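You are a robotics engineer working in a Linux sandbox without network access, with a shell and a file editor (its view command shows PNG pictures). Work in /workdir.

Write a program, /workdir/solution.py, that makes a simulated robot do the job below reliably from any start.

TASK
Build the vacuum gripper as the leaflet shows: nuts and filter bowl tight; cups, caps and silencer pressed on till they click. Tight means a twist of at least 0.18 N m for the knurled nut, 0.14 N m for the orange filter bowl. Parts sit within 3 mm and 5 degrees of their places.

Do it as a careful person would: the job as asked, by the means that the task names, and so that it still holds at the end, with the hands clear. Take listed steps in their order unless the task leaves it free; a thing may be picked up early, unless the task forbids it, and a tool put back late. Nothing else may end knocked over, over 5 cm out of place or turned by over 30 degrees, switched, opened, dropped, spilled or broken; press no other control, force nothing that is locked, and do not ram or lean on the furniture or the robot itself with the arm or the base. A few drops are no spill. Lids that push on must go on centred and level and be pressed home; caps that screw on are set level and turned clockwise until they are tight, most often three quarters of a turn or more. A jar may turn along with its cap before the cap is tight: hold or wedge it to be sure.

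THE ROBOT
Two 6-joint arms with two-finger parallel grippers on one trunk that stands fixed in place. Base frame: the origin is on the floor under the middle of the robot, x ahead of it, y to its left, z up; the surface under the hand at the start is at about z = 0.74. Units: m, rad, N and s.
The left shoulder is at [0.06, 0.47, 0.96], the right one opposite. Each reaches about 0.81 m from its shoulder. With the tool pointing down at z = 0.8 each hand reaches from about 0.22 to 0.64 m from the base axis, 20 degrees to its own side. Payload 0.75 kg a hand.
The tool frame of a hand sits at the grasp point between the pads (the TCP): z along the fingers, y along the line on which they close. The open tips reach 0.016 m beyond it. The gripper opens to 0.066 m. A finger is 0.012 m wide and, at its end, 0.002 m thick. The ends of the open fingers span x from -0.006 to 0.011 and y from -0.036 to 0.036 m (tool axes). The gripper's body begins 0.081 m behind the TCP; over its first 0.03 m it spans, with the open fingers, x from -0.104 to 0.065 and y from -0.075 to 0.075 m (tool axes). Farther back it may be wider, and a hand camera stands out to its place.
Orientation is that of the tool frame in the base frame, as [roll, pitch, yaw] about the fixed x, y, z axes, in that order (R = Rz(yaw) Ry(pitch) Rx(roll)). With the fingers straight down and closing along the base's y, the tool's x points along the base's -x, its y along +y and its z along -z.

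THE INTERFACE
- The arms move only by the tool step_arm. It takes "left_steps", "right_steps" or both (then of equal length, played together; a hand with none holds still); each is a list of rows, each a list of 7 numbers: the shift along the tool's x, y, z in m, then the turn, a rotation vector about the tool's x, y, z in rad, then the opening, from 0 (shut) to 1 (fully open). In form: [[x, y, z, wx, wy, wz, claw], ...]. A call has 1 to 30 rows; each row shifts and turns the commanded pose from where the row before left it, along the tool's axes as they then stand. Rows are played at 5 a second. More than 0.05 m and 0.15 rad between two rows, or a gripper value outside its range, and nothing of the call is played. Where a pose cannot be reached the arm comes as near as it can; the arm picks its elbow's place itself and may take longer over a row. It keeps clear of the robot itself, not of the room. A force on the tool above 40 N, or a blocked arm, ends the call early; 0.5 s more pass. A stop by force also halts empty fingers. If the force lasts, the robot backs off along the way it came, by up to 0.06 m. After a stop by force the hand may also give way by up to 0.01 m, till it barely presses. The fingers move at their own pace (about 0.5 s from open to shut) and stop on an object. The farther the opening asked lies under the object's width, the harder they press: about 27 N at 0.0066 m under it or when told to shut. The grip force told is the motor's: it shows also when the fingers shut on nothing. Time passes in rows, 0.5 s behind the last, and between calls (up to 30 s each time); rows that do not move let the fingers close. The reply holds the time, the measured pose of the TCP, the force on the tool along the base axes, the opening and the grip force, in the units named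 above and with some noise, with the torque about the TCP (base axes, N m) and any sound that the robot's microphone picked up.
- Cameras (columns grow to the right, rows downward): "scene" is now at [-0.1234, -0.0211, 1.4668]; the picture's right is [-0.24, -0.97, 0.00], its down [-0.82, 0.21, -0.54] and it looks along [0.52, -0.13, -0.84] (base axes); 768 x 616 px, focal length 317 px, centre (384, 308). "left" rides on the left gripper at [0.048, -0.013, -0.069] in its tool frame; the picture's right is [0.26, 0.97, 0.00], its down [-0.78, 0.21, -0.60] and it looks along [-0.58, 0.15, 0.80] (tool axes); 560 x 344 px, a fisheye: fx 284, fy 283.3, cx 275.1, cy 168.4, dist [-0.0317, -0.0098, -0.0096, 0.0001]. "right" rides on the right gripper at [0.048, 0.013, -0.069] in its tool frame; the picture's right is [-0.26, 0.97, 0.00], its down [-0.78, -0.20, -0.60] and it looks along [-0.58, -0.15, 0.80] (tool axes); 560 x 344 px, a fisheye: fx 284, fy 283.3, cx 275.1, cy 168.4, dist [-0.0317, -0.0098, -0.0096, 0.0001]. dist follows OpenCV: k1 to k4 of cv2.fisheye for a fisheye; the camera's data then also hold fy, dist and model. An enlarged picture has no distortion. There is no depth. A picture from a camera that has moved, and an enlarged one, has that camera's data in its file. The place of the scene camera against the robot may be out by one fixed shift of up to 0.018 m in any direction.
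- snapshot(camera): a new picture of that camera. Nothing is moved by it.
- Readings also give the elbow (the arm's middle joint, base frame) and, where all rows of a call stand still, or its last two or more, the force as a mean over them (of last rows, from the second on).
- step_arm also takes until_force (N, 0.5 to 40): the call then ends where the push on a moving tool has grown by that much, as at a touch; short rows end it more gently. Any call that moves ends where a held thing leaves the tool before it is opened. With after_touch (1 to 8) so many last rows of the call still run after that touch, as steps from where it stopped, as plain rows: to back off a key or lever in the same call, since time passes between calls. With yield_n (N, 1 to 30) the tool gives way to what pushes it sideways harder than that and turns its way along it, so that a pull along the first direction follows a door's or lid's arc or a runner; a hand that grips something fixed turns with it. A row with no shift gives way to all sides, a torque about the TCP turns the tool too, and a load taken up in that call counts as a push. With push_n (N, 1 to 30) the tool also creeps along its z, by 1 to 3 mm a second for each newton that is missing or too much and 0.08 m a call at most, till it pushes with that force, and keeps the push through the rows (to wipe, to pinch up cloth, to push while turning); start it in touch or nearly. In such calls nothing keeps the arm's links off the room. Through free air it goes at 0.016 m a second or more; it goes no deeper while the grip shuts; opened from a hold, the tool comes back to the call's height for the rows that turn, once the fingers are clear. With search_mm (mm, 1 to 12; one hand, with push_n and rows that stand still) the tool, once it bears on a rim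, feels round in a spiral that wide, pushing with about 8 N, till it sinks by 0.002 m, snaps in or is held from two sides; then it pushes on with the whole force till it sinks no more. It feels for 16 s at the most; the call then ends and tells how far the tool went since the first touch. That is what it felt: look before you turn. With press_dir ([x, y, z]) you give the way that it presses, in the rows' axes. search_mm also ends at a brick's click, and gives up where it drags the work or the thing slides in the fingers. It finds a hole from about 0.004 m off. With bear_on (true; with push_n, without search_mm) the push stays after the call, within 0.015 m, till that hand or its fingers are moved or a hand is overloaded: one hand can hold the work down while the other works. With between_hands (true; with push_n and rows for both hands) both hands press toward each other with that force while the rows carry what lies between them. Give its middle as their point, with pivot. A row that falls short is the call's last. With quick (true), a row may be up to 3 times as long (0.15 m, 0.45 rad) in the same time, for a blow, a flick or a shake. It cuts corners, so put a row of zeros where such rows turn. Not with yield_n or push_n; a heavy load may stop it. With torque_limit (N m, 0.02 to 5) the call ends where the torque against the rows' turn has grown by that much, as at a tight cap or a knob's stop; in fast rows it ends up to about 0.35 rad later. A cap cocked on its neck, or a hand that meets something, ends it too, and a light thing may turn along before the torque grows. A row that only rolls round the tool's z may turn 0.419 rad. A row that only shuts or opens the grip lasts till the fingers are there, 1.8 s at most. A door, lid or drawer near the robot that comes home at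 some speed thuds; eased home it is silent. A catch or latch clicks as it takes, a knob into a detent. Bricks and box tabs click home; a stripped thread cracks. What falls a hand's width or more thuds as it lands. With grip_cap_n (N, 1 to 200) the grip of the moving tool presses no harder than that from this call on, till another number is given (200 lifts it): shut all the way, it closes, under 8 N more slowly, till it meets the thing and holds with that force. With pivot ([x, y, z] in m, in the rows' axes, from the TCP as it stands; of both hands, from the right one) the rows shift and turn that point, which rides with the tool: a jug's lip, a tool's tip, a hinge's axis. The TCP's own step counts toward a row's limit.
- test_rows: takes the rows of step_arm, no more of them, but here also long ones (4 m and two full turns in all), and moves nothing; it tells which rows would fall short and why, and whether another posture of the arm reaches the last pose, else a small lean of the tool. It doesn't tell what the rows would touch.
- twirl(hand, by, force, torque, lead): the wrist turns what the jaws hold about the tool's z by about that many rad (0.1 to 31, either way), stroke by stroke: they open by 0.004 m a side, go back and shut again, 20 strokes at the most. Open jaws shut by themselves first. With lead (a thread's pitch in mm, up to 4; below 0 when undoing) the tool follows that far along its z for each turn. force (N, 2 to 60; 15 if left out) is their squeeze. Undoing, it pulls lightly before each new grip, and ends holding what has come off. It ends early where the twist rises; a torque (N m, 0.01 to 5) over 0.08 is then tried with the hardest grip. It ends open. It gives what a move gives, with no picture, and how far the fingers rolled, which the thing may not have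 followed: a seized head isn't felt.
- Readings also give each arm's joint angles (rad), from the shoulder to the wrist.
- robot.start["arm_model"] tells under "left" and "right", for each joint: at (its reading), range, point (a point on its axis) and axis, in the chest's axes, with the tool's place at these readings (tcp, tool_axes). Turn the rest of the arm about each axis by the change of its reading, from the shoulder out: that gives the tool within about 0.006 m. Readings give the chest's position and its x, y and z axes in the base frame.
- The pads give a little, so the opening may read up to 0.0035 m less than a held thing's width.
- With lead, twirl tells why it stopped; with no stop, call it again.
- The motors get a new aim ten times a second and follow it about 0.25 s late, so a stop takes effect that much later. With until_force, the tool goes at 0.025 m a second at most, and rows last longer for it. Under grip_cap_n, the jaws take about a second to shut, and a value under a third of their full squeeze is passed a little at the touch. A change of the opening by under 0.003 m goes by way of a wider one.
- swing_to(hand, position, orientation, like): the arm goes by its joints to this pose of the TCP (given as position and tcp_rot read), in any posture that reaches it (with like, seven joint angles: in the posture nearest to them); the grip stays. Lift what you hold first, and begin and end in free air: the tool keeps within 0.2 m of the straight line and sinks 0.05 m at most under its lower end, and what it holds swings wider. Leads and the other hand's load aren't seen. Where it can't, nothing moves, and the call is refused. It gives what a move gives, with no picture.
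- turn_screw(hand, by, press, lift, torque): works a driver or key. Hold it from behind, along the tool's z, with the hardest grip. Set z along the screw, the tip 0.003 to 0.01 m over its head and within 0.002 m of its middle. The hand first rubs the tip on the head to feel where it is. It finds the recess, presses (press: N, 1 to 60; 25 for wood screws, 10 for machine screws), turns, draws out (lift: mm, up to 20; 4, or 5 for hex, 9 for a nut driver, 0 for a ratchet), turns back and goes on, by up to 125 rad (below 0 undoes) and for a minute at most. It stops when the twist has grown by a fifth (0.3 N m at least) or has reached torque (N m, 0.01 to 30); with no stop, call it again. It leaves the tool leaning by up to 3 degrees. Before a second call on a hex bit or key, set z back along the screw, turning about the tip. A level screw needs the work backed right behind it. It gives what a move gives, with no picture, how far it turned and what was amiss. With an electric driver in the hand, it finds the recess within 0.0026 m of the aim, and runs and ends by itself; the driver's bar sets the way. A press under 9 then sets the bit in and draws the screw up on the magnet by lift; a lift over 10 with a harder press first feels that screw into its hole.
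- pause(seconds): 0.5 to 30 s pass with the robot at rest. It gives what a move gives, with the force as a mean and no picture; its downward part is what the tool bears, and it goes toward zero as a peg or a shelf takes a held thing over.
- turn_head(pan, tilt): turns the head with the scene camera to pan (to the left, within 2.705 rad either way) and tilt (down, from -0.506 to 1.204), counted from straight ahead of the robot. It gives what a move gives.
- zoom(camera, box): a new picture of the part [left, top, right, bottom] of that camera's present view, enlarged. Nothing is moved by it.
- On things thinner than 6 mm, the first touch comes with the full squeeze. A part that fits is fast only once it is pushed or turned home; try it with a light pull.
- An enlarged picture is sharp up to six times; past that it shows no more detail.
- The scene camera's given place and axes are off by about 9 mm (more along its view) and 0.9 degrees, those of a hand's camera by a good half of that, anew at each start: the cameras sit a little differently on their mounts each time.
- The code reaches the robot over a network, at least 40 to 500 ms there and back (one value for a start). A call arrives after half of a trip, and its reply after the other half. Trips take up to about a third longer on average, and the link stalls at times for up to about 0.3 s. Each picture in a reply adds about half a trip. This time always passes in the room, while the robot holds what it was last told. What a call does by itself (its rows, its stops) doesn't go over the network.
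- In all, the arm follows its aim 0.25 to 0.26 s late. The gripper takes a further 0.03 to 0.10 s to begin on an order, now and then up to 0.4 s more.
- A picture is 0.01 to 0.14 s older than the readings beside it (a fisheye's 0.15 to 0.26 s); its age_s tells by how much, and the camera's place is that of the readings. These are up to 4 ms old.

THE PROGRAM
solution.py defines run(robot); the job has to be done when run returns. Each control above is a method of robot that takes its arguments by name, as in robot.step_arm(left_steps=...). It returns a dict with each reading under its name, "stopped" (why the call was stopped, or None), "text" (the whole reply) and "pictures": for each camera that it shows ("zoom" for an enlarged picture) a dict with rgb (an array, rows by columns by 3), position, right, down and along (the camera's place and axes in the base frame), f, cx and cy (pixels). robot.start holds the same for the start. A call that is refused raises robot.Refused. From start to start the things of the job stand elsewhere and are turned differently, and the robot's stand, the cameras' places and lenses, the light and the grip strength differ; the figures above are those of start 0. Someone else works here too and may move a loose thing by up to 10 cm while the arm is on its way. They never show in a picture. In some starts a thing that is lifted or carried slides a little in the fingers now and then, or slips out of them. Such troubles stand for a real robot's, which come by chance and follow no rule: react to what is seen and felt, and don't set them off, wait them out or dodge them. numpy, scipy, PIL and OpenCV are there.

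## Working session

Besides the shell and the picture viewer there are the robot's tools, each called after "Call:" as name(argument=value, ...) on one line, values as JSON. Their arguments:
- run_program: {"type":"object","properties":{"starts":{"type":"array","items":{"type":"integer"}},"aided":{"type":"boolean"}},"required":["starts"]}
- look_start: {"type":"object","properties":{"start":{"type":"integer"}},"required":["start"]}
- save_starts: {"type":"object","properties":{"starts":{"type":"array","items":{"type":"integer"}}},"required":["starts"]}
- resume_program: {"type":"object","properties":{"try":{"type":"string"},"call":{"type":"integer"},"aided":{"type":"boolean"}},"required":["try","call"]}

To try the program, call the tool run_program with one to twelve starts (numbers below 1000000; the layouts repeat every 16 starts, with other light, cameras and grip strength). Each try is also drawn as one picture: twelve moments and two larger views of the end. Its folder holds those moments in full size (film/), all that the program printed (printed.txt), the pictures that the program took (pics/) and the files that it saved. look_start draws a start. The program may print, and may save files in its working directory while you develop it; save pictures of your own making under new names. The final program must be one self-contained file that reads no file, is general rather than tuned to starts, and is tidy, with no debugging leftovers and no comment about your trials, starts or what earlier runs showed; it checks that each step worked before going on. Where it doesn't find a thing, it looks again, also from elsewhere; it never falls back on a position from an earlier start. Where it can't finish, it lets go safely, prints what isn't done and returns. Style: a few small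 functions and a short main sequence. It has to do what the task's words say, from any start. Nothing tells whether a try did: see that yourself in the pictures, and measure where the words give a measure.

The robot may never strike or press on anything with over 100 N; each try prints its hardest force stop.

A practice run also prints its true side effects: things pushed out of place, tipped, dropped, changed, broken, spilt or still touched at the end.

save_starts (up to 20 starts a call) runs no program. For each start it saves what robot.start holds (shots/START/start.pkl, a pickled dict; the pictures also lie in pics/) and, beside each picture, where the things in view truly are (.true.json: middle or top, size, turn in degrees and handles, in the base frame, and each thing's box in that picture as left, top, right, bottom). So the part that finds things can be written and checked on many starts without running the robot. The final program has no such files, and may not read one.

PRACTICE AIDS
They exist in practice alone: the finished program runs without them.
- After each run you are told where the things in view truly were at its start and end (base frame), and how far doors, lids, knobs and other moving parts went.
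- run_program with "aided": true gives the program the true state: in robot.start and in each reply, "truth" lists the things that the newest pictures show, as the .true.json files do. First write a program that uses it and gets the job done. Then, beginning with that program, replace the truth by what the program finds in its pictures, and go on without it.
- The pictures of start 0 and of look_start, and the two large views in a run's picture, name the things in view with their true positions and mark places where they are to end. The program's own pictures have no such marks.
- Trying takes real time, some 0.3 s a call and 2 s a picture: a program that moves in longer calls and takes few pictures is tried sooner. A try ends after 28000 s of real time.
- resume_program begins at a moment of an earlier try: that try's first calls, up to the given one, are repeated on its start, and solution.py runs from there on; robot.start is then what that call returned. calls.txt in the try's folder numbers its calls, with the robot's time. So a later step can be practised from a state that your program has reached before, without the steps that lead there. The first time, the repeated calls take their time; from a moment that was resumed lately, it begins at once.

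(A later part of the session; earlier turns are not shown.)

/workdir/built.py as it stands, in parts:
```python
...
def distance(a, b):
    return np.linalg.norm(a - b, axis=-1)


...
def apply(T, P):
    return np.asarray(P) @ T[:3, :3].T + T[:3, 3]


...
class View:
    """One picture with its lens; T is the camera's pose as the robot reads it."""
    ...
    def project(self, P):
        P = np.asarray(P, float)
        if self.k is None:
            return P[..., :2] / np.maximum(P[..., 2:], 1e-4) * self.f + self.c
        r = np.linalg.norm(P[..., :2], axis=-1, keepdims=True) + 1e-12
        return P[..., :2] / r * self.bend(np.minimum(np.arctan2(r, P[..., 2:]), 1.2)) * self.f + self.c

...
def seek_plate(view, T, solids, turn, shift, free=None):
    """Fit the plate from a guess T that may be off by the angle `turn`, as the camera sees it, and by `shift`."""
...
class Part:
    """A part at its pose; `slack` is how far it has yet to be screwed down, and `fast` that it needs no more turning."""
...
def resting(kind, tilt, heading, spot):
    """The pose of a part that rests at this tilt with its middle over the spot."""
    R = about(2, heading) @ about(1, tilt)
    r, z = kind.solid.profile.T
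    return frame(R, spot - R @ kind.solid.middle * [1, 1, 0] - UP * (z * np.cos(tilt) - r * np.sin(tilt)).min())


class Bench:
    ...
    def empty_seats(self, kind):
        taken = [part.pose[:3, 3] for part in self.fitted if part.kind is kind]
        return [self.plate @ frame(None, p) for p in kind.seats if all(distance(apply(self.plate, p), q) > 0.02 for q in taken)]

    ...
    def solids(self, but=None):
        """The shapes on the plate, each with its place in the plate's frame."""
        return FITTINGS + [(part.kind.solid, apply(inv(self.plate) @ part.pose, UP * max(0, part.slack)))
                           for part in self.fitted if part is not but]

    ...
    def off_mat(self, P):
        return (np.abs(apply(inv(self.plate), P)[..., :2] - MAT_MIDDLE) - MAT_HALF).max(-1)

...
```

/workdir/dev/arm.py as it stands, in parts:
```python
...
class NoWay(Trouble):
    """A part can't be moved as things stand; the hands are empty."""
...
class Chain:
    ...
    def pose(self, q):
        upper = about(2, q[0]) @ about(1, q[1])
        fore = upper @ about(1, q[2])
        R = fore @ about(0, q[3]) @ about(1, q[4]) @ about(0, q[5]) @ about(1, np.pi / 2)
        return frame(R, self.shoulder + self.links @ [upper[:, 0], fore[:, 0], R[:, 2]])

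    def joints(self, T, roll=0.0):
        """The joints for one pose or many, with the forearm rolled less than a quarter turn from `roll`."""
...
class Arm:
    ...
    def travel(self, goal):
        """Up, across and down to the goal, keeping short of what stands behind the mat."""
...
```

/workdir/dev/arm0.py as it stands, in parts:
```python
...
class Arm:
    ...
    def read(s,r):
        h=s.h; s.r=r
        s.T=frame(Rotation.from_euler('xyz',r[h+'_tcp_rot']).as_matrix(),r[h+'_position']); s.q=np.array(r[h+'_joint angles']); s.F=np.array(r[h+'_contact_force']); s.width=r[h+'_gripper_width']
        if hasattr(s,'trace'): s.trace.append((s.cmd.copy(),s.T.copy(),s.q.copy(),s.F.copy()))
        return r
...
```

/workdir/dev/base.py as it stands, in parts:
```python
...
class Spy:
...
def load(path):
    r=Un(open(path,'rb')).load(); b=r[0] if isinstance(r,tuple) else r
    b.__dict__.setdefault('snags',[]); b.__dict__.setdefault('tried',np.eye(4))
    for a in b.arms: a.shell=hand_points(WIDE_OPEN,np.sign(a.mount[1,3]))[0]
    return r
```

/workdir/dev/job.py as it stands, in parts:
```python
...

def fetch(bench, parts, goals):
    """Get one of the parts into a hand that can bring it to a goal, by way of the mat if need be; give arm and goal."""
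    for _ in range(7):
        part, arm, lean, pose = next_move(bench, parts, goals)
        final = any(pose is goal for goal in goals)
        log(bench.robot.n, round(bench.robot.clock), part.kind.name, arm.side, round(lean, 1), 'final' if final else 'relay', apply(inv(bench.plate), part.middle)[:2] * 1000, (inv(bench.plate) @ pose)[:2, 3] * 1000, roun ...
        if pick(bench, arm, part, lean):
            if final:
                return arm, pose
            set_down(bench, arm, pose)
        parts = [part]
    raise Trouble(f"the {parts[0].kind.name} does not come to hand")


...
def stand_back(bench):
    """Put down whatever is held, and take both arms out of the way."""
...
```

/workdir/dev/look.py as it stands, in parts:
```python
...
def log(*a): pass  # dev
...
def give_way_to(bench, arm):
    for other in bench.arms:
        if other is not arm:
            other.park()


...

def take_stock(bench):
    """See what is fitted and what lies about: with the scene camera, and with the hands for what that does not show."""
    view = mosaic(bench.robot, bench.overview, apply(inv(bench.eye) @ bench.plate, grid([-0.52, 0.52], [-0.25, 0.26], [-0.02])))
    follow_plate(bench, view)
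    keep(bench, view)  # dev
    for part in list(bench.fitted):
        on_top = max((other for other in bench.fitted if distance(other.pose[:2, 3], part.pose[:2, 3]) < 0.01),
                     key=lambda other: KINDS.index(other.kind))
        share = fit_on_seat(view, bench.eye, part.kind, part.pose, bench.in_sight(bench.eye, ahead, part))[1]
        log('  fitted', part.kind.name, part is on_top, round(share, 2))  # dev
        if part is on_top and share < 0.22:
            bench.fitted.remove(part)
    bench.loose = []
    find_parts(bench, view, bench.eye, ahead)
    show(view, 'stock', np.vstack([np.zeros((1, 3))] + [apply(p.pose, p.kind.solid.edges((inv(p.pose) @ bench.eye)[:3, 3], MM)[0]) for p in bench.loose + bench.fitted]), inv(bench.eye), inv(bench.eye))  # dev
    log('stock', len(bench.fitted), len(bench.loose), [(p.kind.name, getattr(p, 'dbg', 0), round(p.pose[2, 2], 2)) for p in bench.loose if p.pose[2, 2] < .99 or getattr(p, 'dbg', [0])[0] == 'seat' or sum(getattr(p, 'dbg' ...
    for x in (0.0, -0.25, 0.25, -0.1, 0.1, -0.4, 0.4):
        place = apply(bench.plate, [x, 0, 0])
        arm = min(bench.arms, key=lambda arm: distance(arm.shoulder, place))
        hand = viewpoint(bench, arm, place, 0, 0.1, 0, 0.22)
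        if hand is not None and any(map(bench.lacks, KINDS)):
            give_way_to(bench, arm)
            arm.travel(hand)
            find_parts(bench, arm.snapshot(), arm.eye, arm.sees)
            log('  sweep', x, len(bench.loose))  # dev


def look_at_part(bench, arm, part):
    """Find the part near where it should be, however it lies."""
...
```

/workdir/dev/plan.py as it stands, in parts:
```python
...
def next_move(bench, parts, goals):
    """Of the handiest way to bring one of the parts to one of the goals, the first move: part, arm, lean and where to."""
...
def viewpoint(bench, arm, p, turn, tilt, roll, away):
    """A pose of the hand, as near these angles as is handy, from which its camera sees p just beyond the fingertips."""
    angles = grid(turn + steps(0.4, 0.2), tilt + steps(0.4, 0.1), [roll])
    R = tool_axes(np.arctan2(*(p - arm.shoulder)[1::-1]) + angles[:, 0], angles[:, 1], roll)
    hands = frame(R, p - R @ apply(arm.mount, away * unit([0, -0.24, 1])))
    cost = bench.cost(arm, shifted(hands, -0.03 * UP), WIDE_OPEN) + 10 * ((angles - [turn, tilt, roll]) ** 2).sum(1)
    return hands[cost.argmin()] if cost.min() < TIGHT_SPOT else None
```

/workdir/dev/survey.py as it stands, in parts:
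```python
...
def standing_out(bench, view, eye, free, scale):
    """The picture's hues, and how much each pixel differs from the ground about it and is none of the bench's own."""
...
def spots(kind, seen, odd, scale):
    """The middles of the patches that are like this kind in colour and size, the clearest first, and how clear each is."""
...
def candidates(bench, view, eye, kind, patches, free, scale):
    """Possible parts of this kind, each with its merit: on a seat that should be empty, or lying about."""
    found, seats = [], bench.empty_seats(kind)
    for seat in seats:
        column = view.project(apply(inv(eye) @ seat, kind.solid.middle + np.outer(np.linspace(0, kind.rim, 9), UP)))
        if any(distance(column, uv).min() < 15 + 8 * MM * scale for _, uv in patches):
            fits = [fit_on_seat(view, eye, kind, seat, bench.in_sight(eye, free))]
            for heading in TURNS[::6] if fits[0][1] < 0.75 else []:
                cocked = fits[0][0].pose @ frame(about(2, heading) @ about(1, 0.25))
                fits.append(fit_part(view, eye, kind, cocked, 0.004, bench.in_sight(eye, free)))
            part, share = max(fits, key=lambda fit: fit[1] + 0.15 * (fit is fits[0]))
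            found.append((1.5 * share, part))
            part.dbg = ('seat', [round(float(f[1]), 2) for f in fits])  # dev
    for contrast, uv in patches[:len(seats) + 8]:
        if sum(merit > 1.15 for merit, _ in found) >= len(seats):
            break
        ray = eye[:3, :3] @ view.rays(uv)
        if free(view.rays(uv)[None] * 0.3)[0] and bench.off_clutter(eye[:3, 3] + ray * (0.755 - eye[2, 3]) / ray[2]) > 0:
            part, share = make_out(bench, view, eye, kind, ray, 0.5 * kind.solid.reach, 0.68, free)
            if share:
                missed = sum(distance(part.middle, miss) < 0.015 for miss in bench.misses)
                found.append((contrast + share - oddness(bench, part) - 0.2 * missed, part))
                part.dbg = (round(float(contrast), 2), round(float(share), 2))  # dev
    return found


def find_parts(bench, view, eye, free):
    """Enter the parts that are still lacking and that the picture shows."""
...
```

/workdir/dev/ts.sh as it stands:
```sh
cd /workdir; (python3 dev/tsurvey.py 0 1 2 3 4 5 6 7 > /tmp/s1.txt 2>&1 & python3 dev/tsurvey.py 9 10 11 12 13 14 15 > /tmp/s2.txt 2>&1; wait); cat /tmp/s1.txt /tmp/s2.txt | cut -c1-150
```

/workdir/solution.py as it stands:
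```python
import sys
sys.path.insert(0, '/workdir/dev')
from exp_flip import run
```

```bash
cd /tmp/w7_start7; cat > t.py <<'E'
import sys,json; sys.path.insert(0,'/workdir/dev')
import base,du; from job import *
base.SPY.append(None)
np.set_printoptions(precision=2,suppress=True,linewidth=320)
b,v=base.load('/workdir/runs/036_start7/cp/0154_stock.pkl')
b.loose=[]; find_parts(b,v,b.eye,ahead)
print([(round(m,2),p.dbg,(apply(inv(b.plate),p.middle)*1000).round()) for m,p in b.dbg if p.kind is NUT])
scale = v.f[0] * -b.eye[2, 2] / (b.eye[2, 3] - MAT_TOP)
seen,odd=standing_out(b,v,b.eye,ahead,scale)
p=apply(b.plate,[0.056,-0.167,-0.008]); uv=v.project(apply(inv(b.eye),p)).astype(int); print(uv)
for d in ((0,0),(20,0),(-22,0),(0,-22),(0,22),(0,30),(10,0)): print(d,seen[uv[1]+d[1],uv[0]+d[0]],odd[uv[1]+d[1],uv[0]+d[0]],v.rgb[uv[1]+d[1],uv[0]+d[0]])
for k in (NUT,CARTRIDGE): print(k.name,[(round(float(c),2),u) for c,u in spots(k,seen,odd,scale)][:14])
f='/workdir/runs/036_start7/pics/187_right'
pic=json.load(open(f+'.json')); pic['rgb']=cv2.imread(f+'.png')[...,::-1]; view=View(pic)
arm=b.arms[1]; arm.width=0.066
T=view.T@inv(arm.lens.T)@arm.chain.pose(arm.chain.joints(np.eye(4)*0+arm.chain.pose(arm.q))) if 0 else None
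eye=view.T
seenp,share,_=seek_plate(view,inv(eye)@b.plate,b.solids(),0.1,0.02,arm.sees); eye=b.plate@inv(seenp); print(share)
n=len(b.loose); find_parts(b,view,eye,arm.sees)
print([(round(m,2),p.dbg,(apply(inv(b.plate),p.middle)*1000).round(),p.pose[2,2].round(2)) for m,p in b.dbg])
for p in b.loose: 
    if p.kind is NUT: print((apply(inv(b.plate),p.middle)*1000).round(),p.pose[2,2])
E
python3 t.py
```

```text
[(0.44, (0.37, 0.95), array([691., 146., -13.])), (1.24, (0.37, 0.87), array([-117.,  -91.,  -12.])), (1.23, (0.34, 0.89), array([-320., -149.,  -12.])), (1.23, (0.33, 0.9), array([-320., -149.,  -12.])), (1.23, (0.33, 0.93), array([-42., 121., -20.]))]
[1521  717]
(0, 0) [ 0.04 -0.56 -0.92] 1.0 [55. 53. 24.]
(20, 0) [-0.01  0.06  0.51] 1.0 [233. 240. 237.]
(-22, 0) [ 0.06 -0.14  0.23] 1.0 [175. 161. 113.]
(0, -22) [-0.02  0.08  0.51] 1.0 [231. 240. 235.]
(0, 22) [ 0.02 -0.06  0.46] 1.0 [240. 242. 212.]
(0, 30) [-0.    0.04  0.51] 1.0 [233. 241. 235.]
(10, 0) [ 0.11 -0.72 -0.77] 1.0 [70. 64. 27.]
nut [(0.37, array([2746.5,  176.5])), (0.37, array([1092.5,  560.5])), (0.34, array([606.5, 662.5])), (0.33, array([574.5, 674.5])), (0.33, array([1286.5,  204.5])), (0.23, array([2746.5,  498.5])), (0.23, array([1516.5,  744.5])), (0.22, array([98.5, 36.5])), (0.22, array([2496.5,  344.5])), (0.19, array([604.5,   0.5])), (0.18, array([1174.5,    2.5])), (0.17, array([2236.5,  210.5])), (0.16, array([2746.5,  438.5])), (0.16, array([1874.5,  126.5]))]
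filter cartridge [(0.45, array([1174.5,  686.5])), (0.42, array([344.5, 812.5])), (0.4, array([1348.5,  194.5])), (0.39, array([2410.5,  842.5])), (0.29, array([2718.5,  844.5])), (0.29, array([1446.5,  202.5])), (0.28, array([100.5,  38.5])), (0.27, array([1502.5,  710.5])), (0.26, array([1234.5,  198.5])), (0.26, array([1540.5,  720.5])), (0.26, array([1360.5,  834.5])), (0.25, array([1418.5,  836.5])), (0.25, array([1308.5,  834.5])), (0.25, array([1078.5,  832.5]))]
0.74469256
[(1.45, (0.45, 1.0), array([-116.,  -91.,  -12.]), 1.0), (1.2, (0.35, 0.88), array([-46., 122., -20.]), 1.0), (0.73, (0.21, 0.72), array([178., 141., -12.]), -0.78), (0.42, (0.19, 0.48), array([-369.,  244.,  -17.]), 0.92), (0.7, (0.16, 0.66), array([-199., -211.,  -14.]), 0.67), (0.14, (0.15, 0.85), array([-390.,  416.,  -17.]), 0.93), (0.72, (0.15, 0.69), array([-138., -216.,  -12.]), 0.09), (0.45, (0.14, 0.42), array([-221.,  119.,  -12.]), 0.1)]
[-117.  -91.  -12.] 0.9999998628358365
[-320. -149.  -12.] 0.9999997258933514
[-42. 121. -20.] 0.9999980598568015
[178. 141. -12.] -0.78291488115114
```

```bash
cd /workdir; mkdir -p bak/dev036 && cp dev/*.py bak/dev036/; cat dev/ed.py; python3 - <<'E'
import sys; sys.path.insert(0,'/workdir/dev')
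import os; os.chdir('/workdir/dev')
def sub(f,a,b):
    s=open(f).read(); assert s.count(a)==1,(f,a,s.count(a)); open(f,'w').write(s.replace(a,b))
sub('survey.py','''        if sum(merit > 1.15 for merit, _ in found) >= len(seats):
            break
''','''        certain = [part.middle for merit, part in found if merit > 1.15]
        if len(certain) >= len(seats):
            break
''')
sub('survey.py','''            if share:
                missed''','''            if share and all(distance(part.middle, other) > kind.solid.reach for other in certain):
                missed''')
sub('look.py','''def take_stock(bench):''','''def go_over(bench, place, away):
    """Bring the nearer hand's camera this far over the place; give its arm, or None if it cannot get there."""
    arm = min(bench.arms, key=lambda arm: distance(arm.shoulder, place))
    hand = viewpoint(bench, arm, place, 0, 0.1, 0, away)
    if hand is None:
        return None
    give_way_to(bench, arm)
    arm.travel(hand)
    return arm


def take_stock(bench):''')
sub('look.py','''        place = apply(bench.plate, [x, 0, 0])
        arm = min(bench.arms, key=lambda arm: distance(arm.shoulder, place))
        hand = viewpoint(bench, arm, place, 0, 0.1, 0, 0.22)
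        if hand is not None and any(map(bench.lacks, KINDS)):
            give_way_to(bench, arm)
            arm.travel(hand)
            find_parts''','''        if any(map(bench.lacks, KINDS)) and (arm := go_over(bench, apply(bench.plate, [x, 0, 0]), 0.22)):
            find_parts''')
sub('job.py','''def fetch(bench, parts, goals):''','''def find_a_way(bench, parts, goals):
    """The next move toward a goal; where there seems to be none, after a close look at how the parts lie."""
    with contextlib.suppress(NoWay):
        return next_move(bench, parts, goals)
    for part in parts:
        log('  no way for', part.kind.name, apply(inv(bench.plate), part.middle) * 1000, part.pose[:3, 2])  # dev
        if arm := go_over(bench, part.middle, 0.19):
            look_at_part(bench, arm, part)
        else:
            bench.misses.append(part.middle)
    return next_move(bench, parts, goals)


def fetch(bench, parts, goals):''')
sub('job.py','part, arm, lean, pose = next_move(bench, parts, goals)','part, arm, lean, pose = find_a_way(bench, parts, goals)')
E
cd /tmp/w7_start7; python3 t.py | cut -c1-400; cat /workdir/dev/ts.sh; sed -n 196,213p /workdir/dev/arm.py
```

```text
def sub(f,a,b):
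    s=open('/workdir/dev/'+f).read(); assert s.count(a)==1,(f,a,s.count(a)); open('/workdir/dev/'+f,'w').write(s.replace(a,b))
def between(f,a,b,new):
    s=open('/workdir/dev/'+f).read(); assert s.count(a)==1,(f,a); i=s.index(a); j=s.index(b,i); open('/workdir/dev/'+f,'w').write(s[:i]+new+s[j:])
[(0.44, (0.37, 0.95), array([691., 146., -13.])), (1.24, (0.37, 0.87), array([-117.,  -91.,  -12.])), (1.23, (0.34, 0.89), array([-320., -149.,  -12.])), (1.23, (0.33, 0.93), array([-42., 121., -20.])), (0.29, (0.23, 0.53), array([613., -44., -14.])), (0.91, (0.23, 0.84), array([  56., -167.,  -12.])), (-0.32, (0.22, 0.09), array([-673.,  223.,  -20.])), (0.42, (0.17, 0.36), array([427., 130., -15
[1521  717]
(0, 0) [ 0.04 -0.56 -0.92] 1.0 [55. 53. 24.]
(20, 0) [-0.01  0.06  0.51] 1.0 [233. 240. 237.]
(-22, 0) [ 0.06 -0.14  0.23] 1.0 [175. 161. 113.]
(0, -22) [-0.02  0.08  0.51] 1.0 [231. 240. 235.]
(0, 22) [ 0.02 -0.06  0.46] 1.0 [240. 242. 212.]
(0, 30) [-0.    0.04  0.51] 1.0 [233. 241. 235.]
(10, 0) [ 0.11 -0.72 -0.77] 1.0 [70. 64. 27.]
nut [(0.37, array([2746.5,  176.5])), (0.37, array([1092.5,  560.5])), (0.34, array([606.5, 662.5])), (0.33, array([574.5, 674.5])), (0.33, array([1286.5,  204.5])), (0.23, array([2746.5,  498.5])), (0.23, array([1516.5,  744.5])), (0.22, array([98.5, 36.5])), (0.22, array([2496.5,  344.5])), (0.19, array([604.5,   0.5])), (0.18, array([1174.5,    2.5])), (0.17, array([2236.5,  210.5])), (0.16, ar
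filter cartridge [(0.45, array([1174.5,  686.5])), (0.42, array([344.5, 812.5])), (0.4, array([1348.5,  194.5])), (0.39, array([2410.5,  842.5])), (0.29, array([2718.5,  844.5])), (0.29, array([1446.5,  202.5])), (0.28, array([100.5,  38.5])), (0.27, array([1502.5,  710.5])), (0.26, array([1234.5,  198.5])), (0.26, array([1540.5,  720.5])), (0.26, array([1360.5,  834.5])), (0.25, array([1418.5,  8
0.74469256
[]
[-117.  -91.  -12.] 0.9999998628358365
[-42. 121. -20.] 0.9999980598568015
[-320. -149.  -12.] 0.9999997740392756
[  56. -167.  -12.] -0.9999990811570745
cd /workdir; (python3 dev/tsurvey.py 0 1 2 3 4 5 6 7 > /tmp/s1.txt 2>&1 & python3 dev/tsurvey.py 9 10 11 12 13 14 15 > /tmp/s2.txt 2>&1; wait); cat /tmp/s1.txt /tmp/s2.txt | cut -c1-150

    def lift(self, by, pace=0.1):
        self.move(self.raised(self.hand, self.hand[2, 3] + by), pace=pace)

    def travel(self, goal):
        """Up, across and down to the goal, keeping short of what stands behind the mat."""
        up, down = self.raised(self.hand), self.raised(goal)
        start, end = self.joints_for(up), self.joints_for(down)
        across = np.linspace(start, end, int(np.abs(end - start).max() / 0.15) + 2)
        across = [self.within_reach(self.raised(self.hand_at(q)), self.front) for q in across] if len(across) > 2 else []
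        self.move(self.raised(self.hand, min(SAFE_HEIGHT, self.hand[2, 3] + 0.04)), up, *across, down, goal)
        self.allow(goal, 0.7)

    def park(self):
        if distance(self.hand[:3, 3], self.parking[:3, 3]) > 0.07:
            self.travel(self.parking)
            self.swing(self.parking)
```

```bash
cd /workdir; sh dev/ts.sh; grep -n "neither hand" runs/03*/log.txt runs/03*/printed.txt | cut -c1-170
```

```text
0 2s 17 min merit {'idge': 1.5, 'bowl': 1.28, 'acer': 1.38, 'nut': 1.19, 'cap': 1.46, 'ncer': 1.2, 'cup': 1.22}
1 3s 17 min merit {'idge': 1.42, 'bowl': 1.25, 'acer': 1.35, 'nut': 1.29, 'cap': 1.44, 'ncer': 1.41, 'cup': 1.28}
    TAKEN cup (0.53, 0.72) tilt 0 err [ 8. -1. -8.] tilt 0 [-0.02  0.12]
2 16s 17 min merit {'idge': 1.41, 'bowl': 1.33, 'acer': 1.19, 'nut': 1.18, 'cap': 1.39, 'ncer': 1.4, 'cup': 1.16}
3 6s 17 min merit {'idge': 1.5, 'bowl': 1.21, 'acer': 1.35, 'nut': 1.2, 'cap': 1.4, 'ncer': 1.26, 'cup': 1.11}
    TAKEN cup (0.54, 0.73) tilt 0 err [ 8. -5. -8.] tilt 0 [0.26 0.12]
4 4s 17 min merit {'idge': 1.34, 'bowl': 1.3, 'acer': 1.35, 'nut': 1.25, 'cap': 1.41, 'ncer': 1.29, 'cup': 1.21}
    TAKEN spacer (0.55, 0.82) tilt 0 err [-9. -2.  8.] tilt 0 [-0.28  0.12]
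5 6s 17 min merit {'idge': 1.49, 'bowl': 1.25, 'acer': 1.18, 'nut': 1.24, 'cap': 1.43, 'ncer': 1.31, 'cup': 1.14}
    TAKEN cup (0.43, 0.55) tilt 53 err [ 1. -0. -0.] tilt 54 [0.27 0.12]
6 12s 17 min merit {'idge': 1.47, 'bowl': 1.29, 'acer': 1.35, 'nut': 1.21, 'cap': 1.44, 'ncer': 1.42, 'cup': 0.87}
    TAKEN nut (0.36, 0.91) tilt 0 err [ 7.  0. -8.] tilt 0 [-0.04  0.12]
    TAKEN nut (0.48, 0.62) tilt 44 err [-4. -1.  2.] tilt 37 [-0.15  0.11]
    left  nut (0.43, 0.8) tilt 21 none [ 0.61 -0.01]
7 8s 17 min merit {'idge': 1.36, 'bowl': 1.26, 'acer': 1.33, 'nut': 0.99, 'cap': 1.27, 'ncer': 1.41, 'cup': 1.19}
9 3s 17 min merit {'idge': 1.49, 'bowl': 1.28, 'acer': 1.38, 'nut': 1.28, 'cap': 1.43, 'ncer': 1.32, 'cup': 1.19}
10 16s 17 min merit {'idge': 1.47, 'bowl': 1.14, 'acer': 1.33, 'nut': 1.23, 'cap': 1.38, 'ncer': 1.33, 'cup': 1.24}
11 6s 17 min merit {'idge': 1.46, 'bowl': 1.27, 'acer': 1.3, 'nut': 1.19, 'cap': 1.43, 'ncer': 1.32, 'cup': 1.18}
    left  nut (0.44, 0.35) tilt 82 none [-0.08 -0.12]
12 6s 17 min merit {'idge': 1.48, 'bowl': 1.27, 'acer': 1.34, 'nut': 1.22, 'cap': 1.27, 'ncer': 1.39, 'cup': 1.24}
    left  filter cartridge (0.44, 0.41) tilt 87 none [0.25 0.12]
    left  nut (0.52, 0.44) tilt 88 none [-0.29  0.08]
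13 4s 17 min merit {'idge': 1.38, 'bowl': 1.23, 'acer': 1.35, 'nut': 1.24, 'cap': 1.34, 'ncer': 1.32, 'cup': 1.21}
14 4s 17 min merit {'idge': 1.46, 'bowl': 1.28, 'acer': 1.31, 'nut': 1.17, 'cap': 1.39, 'ncer': 1.41, 'cup': 1.22}
15 5s 17 min merit {'idge': 1.49, 'bowl': 1.17, 'acer': 1.36, 'nut': 1.18, 'cap': 1.43, 'ncer': 1.38, 'cup': 1.22}
runs/034_start10/log.txt:469:TROUBLE 1330 neither hand can bring the cap to its place 
runs/034_start39/log.txt:547:TROUBLE 1510 neither hand can bring the cap to its place 
runs/034_start39/log.txt:683:TROUBLE 1753 neither hand can bring the cup to its place 
runs/034_start39/log.txt:700:TROUBLE 1763 neither hand can bring the cup to its place 
runs/034_start39/log.txt:717:TROUBLE 1773 neither hand can bring the cup to its place 
runs/034_start39/log.txt:734:TROUBLE 1783 neither hand can bring the cup to its place 
runs/034_start44/log.txt:675:TROUBLE 1763 neither hand can bring the cap to its place 
runs/034_start44/log.txt:690:TROUBLE 1774 neither hand can bring the cap to its place 
runs/034_start44/log.txt:705:TROUBLE 1782 neither hand can bring the cap to its place 
runs/034_start44/log.txt:720:TROUBLE 1790 neither hand can bring the cap to its place 
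runs/034_start44/log.txt:735:TROUBLE 1798 neither hand can bring the cap to its place 
runs/034_start44/log.txt:750:TROUBLE 1806 neither hand can bring the cap to its place 
runs/034_start6/log.txt:842:TROUBLE 1988 neither hand can bring the cup to its place 
runs/034_start6/log.txt:866:TROUBLE 2016 neither hand can bring the cup to its place 
runs/034_start6/log.txt:890:TROUBLE 2044 neither hand can bring the cup to its place 
runs/034_start6/log.txt:914:TROUBLE 2072 neither hand can bring the cup to its place 
runs/034_start6/log.txt:938:TROUBLE 2100 neither hand can bring the cup to its place 
runs/036_start7/log.txt:54:TROUBLE 157 neither hand can bring the nut to its place
runs/033_start42/printed.txt:1:Looking again, because neither hand can bring the cap to its place.
runs/034_start10/printed.txt:9:Looking again, because neither hand can bring the cap to its place.
runs/034_start39/printed.txt:13:Looking again, because neither hand can bring the cap to its place.
runs/034_start39/printed.txt:17:Looking again, because neither hand can bring the cup to its place.
runs/034_start39/printed.txt:18:Looking again, because neither hand can bring the cup to its place.
runs/034_start39/printed.txt:19:Looking again, because neither hand can bring the cup to its place.
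runs/034_start39/printed.txt:20:Looking again, because neither hand can bring the cup to its place.
runs/034_start44/printed.txt:19:Looking again, because neither hand can bring the cap to its place.
runs/034_start44/printed.txt:20:Looking again, because neither hand can bring the cap to its place.
runs/034_start44/printed.txt:21:Looking again, because neither hand can bring the cap to its place.
runs/034_start44/printed.txt:22:Looking again, because neither hand can bring the cap to its place.
runs/034_start44/printed.txt:23:Looking again, because neither hand can bring the cap to its place.
runs/034_start44/printed.txt:24:Looking again, because neither hand can bring the cap to its place.
runs/034_start6/printed.txt:21:Looking again, because neither hand can bring the cup to its place.
runs/034_start6/printed.txt:22:Looking again, because neither hand can bring the cup to its place.
runs/034_start6/printed.txt:23:Looking again, because neither hand can bring the cup to its place.
runs/034_start6/printed.txt:24:Looking again, because neither hand can bring the cup to its place.
runs/034_start6/printed.txt:25:Looking again, because neither hand can bring the cup to its place.
```

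```bash
cd /workdir; sed -n 455,500p runs/034_start10/log.txt | cut -c1-190; ls runs/034_start10/cp | tr '\n' ' '; ls runs/031_start*/cp -d; grep -n "cap" runs/03[12]_start{26,42,10}/log.txt 2>/dev/null | cut -c1-170 | head -20
```

```text
1299 2019 cap right 0.4 final [-30.01 -34.54] [ 0. 44.] 2.1
  part view 0.91 [-1.53 -0.49  1.06] [-0.  0.  1.] [0. 0. 1.] | true foot [-30.96 -32.84   0.  ] err [ 1.44 -3.23  1.3 ] tilt 0 yaw 55.0
  straddle (-1.1 -0.4 2.2) (-0.7 -0.5 -9.7 9.8 4) (0.1 0.1 -2.9 2.7 4) (0.1 0.2 -0.4 -0.2 5)
  width 0.015 held [ 0.38  0.43 11.43]
  load view [0.77 0.61 0.51] [-0.12 -0.13  0.08] [ 0.01 -0.   -0.  ]
  plate view 0.74 [ 0.05  0.06 -0.18] [ 0.12 -0.17 -0.11]
  moved 0.12
  over seat [ 1.5 44.  23.9] | true foot [-0.03 45.18 23.  ] err [ 1.5  -1.23  0.87] tilt 0 yaw 108.0
  enter (-0.0 -0.1 -13.2 13.9 3) (-1.2 -0.9 -12.1 10.2 4) (0.9 0.6 -6.2 7.2 3) (0.5 1.4 -3.9 3.2 4) (-0.1 0.8 -1.0 0.2 6) (-0.2 0.7 0.2 -0.8 5)
  rubbed 
   # 1323 step_arm {}  | heard: snap
  home [-0.22  0.91 -1.18] heard: snap (-0.3 0.6 -12.7 10.8 7) (-0.5 0.6 -12.5 8.8 10) (-0.2 0.9 -11.2 6.8 11)
1326 2061 cap right -1.8 relay [101.62 127.77] [346.91  28.48] 10.5
  part view 0.67 [ 0.46 -0.16 -1.9 ] [1.   0.01 0.05] [-0.  1. -0.] | true foot [101.9  129.27 -26.  ] err [-0.12 -1.04 -1.55] tilt 90 yaw 90.0
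TROUBLE 1330 neither hand can bring the cap to its place 
  plate slid 0.85 [ 0.1   0.05 -0.   -0.1  -0.18  0.54]
  fitted filter cartridge False 0.0
  fitted filter bowl True 0.72
  fitted spacer False 1.0
  fitted spacer False 1.0
  fitted spacer False 1.0
  fitted spacer False 1.0
  fitted nut True 0.98
  fitted nut True 0.94
  fitted nut True 0.97
  fitted nut True 0.98
  fitted cap True 0.83
stock 11 6 [('cap', (0.5, 0.89), 0.05)]
   TRUE red blanking cap [102. 129. -18.] tilt 90 nearest 2
1341 2091 cap right 1.8 relay [101.62 127.75] [348.    32.47] 10.9
  part view 0.78 [ 0.23 -0.54  1.1 ] [1.   0.01 0.05] [1.   0.   0.04] | true foot [101.9  129.27 -26.  ] err [ 0.26 -1.29  1.44] tilt 90 yaw 90.0
  straddle (-0.5 1.9 3.5) (2.5 1.5 4.9) (0.2 -0.6 2.1) (-0.4 -0.6 -13.0 9.9 4) (0.2 -0.0 -4.3 2.9 4) (-1.0 -0.4 -1.0 -1.3 2) (-0.6 -0.4 -0.0 -2.3 2)
  width 0.0148 held [ 0.01 -0.05 10.51]
  load view [0.93 0.76 0.53] [ 0.15 -0.18  0.26] [-0.    0.01 -0.01]
  moved 0.09
  set down (-0.8 -0.9 -1.8) (0.8 -0.5 -12.6 12.8 5) (-0.3 -0.2 -8.8 8.6 4) (-0.2 -0.2 -4.9 4.6 5) (-0.5 -0.1 -4.5 0.6 11) (-0.9 -0.1 -4.3 -3.4 17)
1368 2140 cap right -0.8 final [339.85  33.48] [  0. -44.] 4.0
  part view 0.77 [-1.04  1.88  0.92] [0. 1. 0.] [-0.01  1.   -0.01] | true foot [337.98  32.47 -18.  ] err [-0.01 -0.02  0.87] tilt 90 yaw -180.0
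  straddle (0.2 -0.1 0.5) (1.4 0.7 -10.0 11.5 4) (-0.1 0.1 -2.3 3.0 4) (-0.0 0.6 -0.4 0.0 5)
  width 0.0148 held [ 1.3  -1.18 11.48]
  load view [0.6  0.45 0.34] [-0.02 -0.1   0.12] [-0.  0. -0.]
  plate view 0.83 [ 0.19 -0.33  0.67] [ 0.2   0.32 -0.25]
  moved 0.2
  over seat [  1.7 -44.6  24.5] | true foot [  1.05 -42.81  24.  ] err [ 0.56 -1.79  0.53] tilt 1 yaw 25.0
  enter (-0.7 -1.6 -15.0 14.5 3) (-0.3 -0.7 -12.8 11.5 2) (-0.3 0.2 -8.9 8.5 3) (0.1 0.6 -6.8 5.5 3) (-0.1 -0.3 -5.6 2.5 5) (0.3 -0.2 0.4 -0.5 4)
  rubbed 
0060_cartridge.pkl 0060_stock.pkl 0088_cartridge.pkl 0088_stock.pkl 0120_bowl.pkl 0151_bowl.pkl 0151_stock.pkl 0219_screw.pkl 0330_spacer.pkl 0361_spacer.pkl 0361_stock.pkl 0391_spacer.pkl 0391_stock.pkl 0422_spacer.pkl 0462_spacer.pkl 0504_nut.pkl 0534_nut.pkl 0534_stock.pkl 0564_nut.pkl 0564_stock.pkl 0625_screw.pkl 0785_nut.pkl 0847_screw.pkl 0960_nut.pkl 0996_screw.pkl 1107_nut.pkl 1135_screw.pkl 1241_cap.pkl 1270_cap.pkl 1270_stock.pkl 1299_cap.pkl 1299_stock.pkl 1326_cap.pkl 1341_cap.pkl 1341_stock.pkl 1400_silencer.pkl 1429_silencer.pkl 1429_stock.pkl 1484_cup.pkl 1514_stock.pkl 1532_cup.pkl 1547_stock.pkl 1565_cup.pkl 1598_stock.pkl 1621_cup.pkl 1647_cup.pkl 1683_cup.pkl 1711_cup.pkl 1759_stock.pkl runs/031_start36/cp
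runs/031_start37/cp
runs/031_start41/cp
runs/031_start43/cp
```

```bash
cd /workdir; cat > dev/exp_noway.py <<'E'
"""Practice only: parts for which there seems to be no way."""
import base, job, look
from job import *
from base import log
def attempt(bench,part):
    try:
        r=find_a_way(bench,[part],bench.empty_seats(part.kind)); log('WAY',r[1].side,r[2],part.pose[:3,2])
    except Trouble as e: log('TROUBLE',bench.robot.n,e,bench.misses)
def build(bench):
    stand_back(bench); take_stock(bench)
    real=job.next_move
    def once(*a):
        job.next_move=real; raise NoWay('forced')
    for part in [p for p in bench.loose if p.pose[2,2]<0.9 or bench.off_mat(p.middle)>-0.01]:
        job.next_move=once; attempt(bench,part)
    for p in ([0.178,0.141,-0.012],[0.0,-0.044,0.006],[0.6,0.1,-0.02]):
        ghost=Part(NUT,resting(NUT,2.5,0,apply(bench.plate,p)-[0,0,0.01])); bench.loose.append(ghost); log('GHOST',p)
        job.next_move=once; attempt(bench,ghost); bench.loose.remove(ghost)
job.build=build
def run(robot): job.run(base.Spy(robot))
E
sed -i 's/exp_flip/exp_noway/' solution.py; cat solution.py
```

```text
import sys
sys.path.insert(0, '/workdir/dev')
from exp_noway import run
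```

Call:
run_program(starts=[10,7,6,2], aided=true)

```text
start 10: the program ran to its end; ended at 201 s after 93 calls; force stops 0; side effects: none; picture: runs/037_start10/film.png
truly, at the start (base frame, m): blue spacer middle [0.385, -0.026, 0.756], turned 87.0 degrees; blue spacer middle [0.641, 0.224, 0.748], turned -62.0 degrees; blue spacer middle [0.395, 0.027, 0.756], turned 146.0 degrees; blue spacer middle [0.443, 0.209, 0.756], turned -168.0 degrees; filter cartridge middle [0.499, 0.167, 0.761], turned 104.0 degrees; knurled nut middle [0.336, -0.078, 0.754], turned 86.0 degrees; suction cup middle [0.577, -0.246, 0.761], turned -132.0 degrees; knurled nut middle [0.322, 0.232, 0.754], turned 13.0 degrees; suction cup middle [0.616, -0.336, 0.753], turned -10.0 degrees; knurled nut middle [0.584, 0.201, 0.754], turned -91.0 degrees; suction cup middle [0.34, -0.318, 0.761], turned -21.0 degrees; knurled nut middle [0.403, 0.257, 0.754], turned -155.0 degrees; suction cup middle [0.432, -0.277, 0.761], turned 10.0 degrees; red blanking cap middle [0.33, -0.012, 0.756], turned 118.0 degrees; red blanking cap middle [0.614, -0.172, 0.748], turned 90.0 degrees; orange filter bowl middle [0.474, 0.358, 0.757], turned -3.0 degrees
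truly, at the end (base frame, m): blue spacer middle [0.385, -0.026, 0.756], turned 87.0 degrees; blue spacer middle [0.641, 0.224, 0.748], turned -62.0 degrees; blue spacer middle [0.395, 0.027, 0.756], turned 146.0 degrees; blue spacer middle [0.443, 0.209, 0.756], turned -168.0 degrees; filter cartridge middle [0.499, 0.167, 0.761], turned 104.0 degrees; knurled nut middle [0.336, -0.078, 0.754], turned 86.0 degrees; suction cup middle [0.577, -0.246, 0.761], turned -132.0 degrees; knurled nut middle [0.322, 0.232, 0.754], turned 13.0 degrees; suction cup middle [0.616, -0.336, 0.753], turned -10.0 degrees; knurled nut middle [0.584, 0.201, 0.754], turned -91.0 degrees; suction cup middle [0.34, -0.318, 0.761], turned -21.0 degrees; knurled nut middle [0.403, 0.257, 0.754], turned -155.0 degrees; suction cup middle [0.432, -0.277, 0.761], turned 10.0 degrees; red blanking cap middle [0.33, -0.012, 0.756], turned 118.0 degrees; red blanking cap middle [0.614, -0.172, 0.748], turned 90.0 degrees; orange filter bowl middle [0.474, 0.358, 0.757], turned -3.0 degrees
Not done: filter cartridge not fitted, filter bowl not fitted, spacer not fitted, spacer not fitted, spacer not fitted, spacer not fitted, nut not fitted, nut not fitted, nut not fitted, nut not fitted, cap not fitted, cap not fitted, silencer not fitted, cup not fitted, cup not fitted, cup not fitted, cup not fitted.

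start 7: the program ran to its end; ended at 208 s after 92 calls; force stops 0; side effects: none; picture: runs/037_start7/film.png
truly, at the start (base frame, m): blue spacer middle [0.434, 0.114, 0.756], turned -177.0 degrees; blue spacer middle [0.543, -0.172, 0.756], turned -176.0 degrees; blue spacer middle [0.283, -0.089, 0.756], turned 176.0 degrees; blue spacer middle [0.418, 0.258, 0.756], turned -38.0 degrees; filter cartridge middle [0.277, 0.062, 0.761], turned -60.0 degrees; knurled nut middle [0.286, 0.3, 0.754], turned 154.0 degrees; suction cup middle [0.278, 0.013, 0.761], turned -154.0 degrees; knurled nut middle [0.557, 0.132, 0.75], turned -3.0 degrees; suction cup middle [0.429, -0.169, 0.761], turned 38.0 degrees; knurled nut middle [0.344, 0.097, 0.754], turned -2.0 degrees; suction cup middle [0.338, -0.14, 0.761], turned 12.0 degrees; knurled nut middle [0.549, 0.022, 0.754], turned -114.0 degrees; suction cup middle [0.375, -0.325, 0.761], turned -118.0 degrees; red blanking cap middle [0.487, -0.316, 0.756], turned -3.0 degrees; red blanking cap middle [0.559, -0.029, 0.748], turned -158.0 degrees; orange filter bowl middle [0.528, 0.29, 0.764], turned -101.0 degrees
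truly, at the end (base frame, m): blue spacer middle [0.434, 0.114, 0.756], turned -177.0 degrees; blue spacer middle [0.543, -0.172, 0.756], turned -176.0 degrees; blue spacer middle [0.283, -0.089, 0.756], turned 176.0 degrees; blue spacer middle [0.418, 0.258, 0.756], turned -38.0 degrees; filter cartridge middle [0.277, 0.062, 0.761], turned -60.0 degrees; knurled nut middle [0.286, 0.3, 0.754], turned 154.0 degrees; suction cup middle [0.278, 0.013, 0.761], turned -154.0 degrees; knurled nut middle [0.557, 0.132, 0.75], turned -3.0 degrees; suction cup middle [0.429, -0.169, 0.761], turned 38.0 degrees; knurled nut middle [0.344, 0.097, 0.754], turned -2.0 degrees; suction cup middle [0.338, -0.14, 0.761], turned 12.0 degrees; knurled nut middle [0.549, 0.022, 0.754], turned -114.0 degrees; suction cup middle [0.375, -0.325, 0.761], turned -118.0 degrees; red blanking cap middle [0.487, -0.316, 0.756], turned -3.0 degrees; red blanking cap middle [0.559, -0.029, 0.748], turned -158.0 degrees; orange filter bowl middle [0.528, 0.29, 0.764], turned -101.0 degrees
Not done: filter cartridge not fitted, filter bowl not fitted, spacer not fitted, spacer not fitted, spacer not fitted, spacer not fitted, nut not fitted, nut not fitted, nut not fitted, nut not fitted, cap not fitted, cap not fitted, silencer not fitted, cup not fitted, cup not fitted, cup not fitted, cup not fitted.

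start 6: the program ran to its end; ended at 165 s after 76 calls; force stops 0; side effects: none; picture: runs/037_start6/film.png
truly, at the start (base frame, m): blue spacer middle [0.558, 0.31, 0.756], turned 39.0 degrees; blue spacer middle [0.398, 0.192, 0.756], turned -45.0 degrees; blue spacer middle [0.583, 0.237, 0.756], turned 1.0 degrees; blue spacer middle [0.474, 0.305, 0.756], turned 143.0 degrees; filter cartridge middle [0.568, 0.275, 0.761], turned -72.0 degrees; knurled nut middle [0.525, 0.251, 0.754], turned 37.0 degrees; suction cup middle [0.528, -0.254, 0.761], turned 178.0 degrees; knurled nut middle [0.333, -0.06, 0.754], turned 22.0 degrees; suction cup middle [0.616, -0.338, 0.754], turned 115.0 degrees; knurled nut middle [0.355, 0.036, 0.754], turned -179.0 degrees; suction cup middle [0.427, -0.368, 0.761], turned 24.0 degrees; knurled nut middle [0.342, 0.178, 0.754], turned 73.0 degrees; suction cup middle [0.375, -0.213, 0.761], turned 101.0 degrees; red blanking cap middle [0.543, -0.356, 0.756], turned -144.0 degrees; red blanking cap middle [0.291, -0.063, 0.756], turned -85.0 degrees; orange filter bowl middle [0.324, 0.091, 0.764], turned 8.0 degrees
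truly, at the end (base frame, m): blue spacer middle [0.558, 0.31, 0.756], turned 39.0 degrees; blue spacer middle [0.398, 0.192, 0.756], turned -45.0 degrees; blue spacer middle [0.583, 0.237, 0.756], turned 1.0 degrees; blue spacer middle [0.474, 0.305, 0.756], turned 143.0 degrees; filter cartridge middle [0.568, 0.275, 0.761], turned -72.0 degrees; knurled nut middle [0.525, 0.251, 0.754], turned 37.0 degrees; suction cup middle [0.528, -0.254, 0.761], turned 178.0 degrees; knurled nut middle [0.333, -0.06, 0.754], turned 22.0 degrees; suction cup middle [0.616, -0.338, 0.754], turned 115.0 degrees; knurled nut middle [0.355, 0.036, 0.754], turned -179.0 degrees; suction cup middle [0.427, -0.368, 0.761], turned 24.0 degrees; knurled nut middle [0.342, 0.178, 0.754], turned 73.0 degrees; suction cup middle [0.375, -0.213, 0.761], turned 101.0 degrees; red blanking cap middle [0.543, -0.356, 0.756], turned -144.0 degrees; red blanking cap middle [0.291, -0.063, 0.756], turned -85.0 degrees; orange filter bowl middle [0.324, 0.091, 0.764], turned 8.0 degrees
Not done: filter cartridge not fitted, filter bowl not fitted, spacer not fitted, spacer not fitted, spacer not fitted, spacer not fitted, nut not fitted, nut not fitted, nut not fitted, nut not fitted, cap not fitted, cap not fitted, silencer not fitted, cup not fitted, cup not fitted, cup not fitted, cup not fitted.

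start 2: the program ran to its end; ended at 239 s after 99 calls; force stops 0; side effects: none; picture: runs/037_start2/film.png
truly, at the start (base frame, m): blue spacer middle [0.61, 0.198, 0.748], turned -40.0 degrees; blue spacer middle [0.318, 0.189, 0.756], turned 149.0 degrees; blue spacer middle [0.484, 0.116, 0.756], turned -134.0 degrees; blue spacer middle [0.368, -0.104, 0.756], turned 160.0 degrees; filter cartridge middle [0.434, 0.072, 0.761], turned 62.0 degrees; knurled nut middle [0.605, 0.124, 0.751], turned 166.0 degrees; suction cup middle [0.598, -0.049, 0.761], turned -95.0 degrees; knurled nut middle [0.513, 0.309, 0.754], turned 119.0 degrees; suction cup middle [0.323, -0.2, 0.761], turned -27.0 degrees; knurled nut middle [0.376, 0.31, 0.754], turned -127.0 degrees; suction cup middle [0.557, -0.31, 0.761], turned 29.0 degrees; knurled nut middle [0.451, 0.323, 0.754], turned 52.0 degrees; suction cup middle [0.42, -0.309, 0.761], turned -109.0 degrees; red blanking cap middle [0.318, -0.021, 0.756], turned 65.0 degrees; red blanking cap middle [0.288, -0.327, 0.756], turned -61.0 degrees; orange filter bowl middle [0.31, 0.106, 0.764], turned 54.0 degrees
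truly, at the end (base frame, m): blue spacer middle [0.61, 0.198, 0.748], turned -40.0 degrees; blue spacer middle [0.318, 0.189, 0.756], turned 149.0 degrees; blue spacer middle [0.484, 0.116, 0.756], turned -134.0 degrees; blue spacer middle [0.368, -0.104, 0.756], turned 160.0 degrees; filter cartridge middle [0.434, 0.072, 0.761], turned 62.0 degrees; knurled nut middle [0.64, 0.166, 0.746], turned 169.0 degrees; suction cup middle [0.598, -0.049, 0.761], turned -95.0 degrees; knurled nut middle [0.513, 0.309, 0.754], turned 119.0 degrees; suction cup middle [0.323, -0.2, 0.761], turned -27.0 degrees; knurled nut middle [0.376, 0.31, 0.754], turned -127.0 degrees; suction cup middle [0.557, -0.31, 0.761], turned 29.0 degrees; knurled nut middle [0.451, 0.323, 0.754], turned 52.0 degrees; suction cup middle [0.42, -0.309, 0.761], turned -109.0 degrees; red blanking cap middle [0.318, -0.021, 0.756], turned 65.0 degrees; red blanking cap middle [0.288, -0.327, 0.756], turned -61.0 degrees; orange filter bowl middle [0.31, 0.106, 0.764], turned 54.0 degrees
Not done: filter cartridge not fitted, filter bowl not fitted, spacer not fitted, spacer not fitted, spacer not fitted, spacer not fitted, nut not fitted, nut not fitted, nut not fitted, nut not fitted, cap not fitted, cap not fitted, silencer not fitted, cup not fitted, cup not fitted, cup not fitted, cup not fitted.
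```

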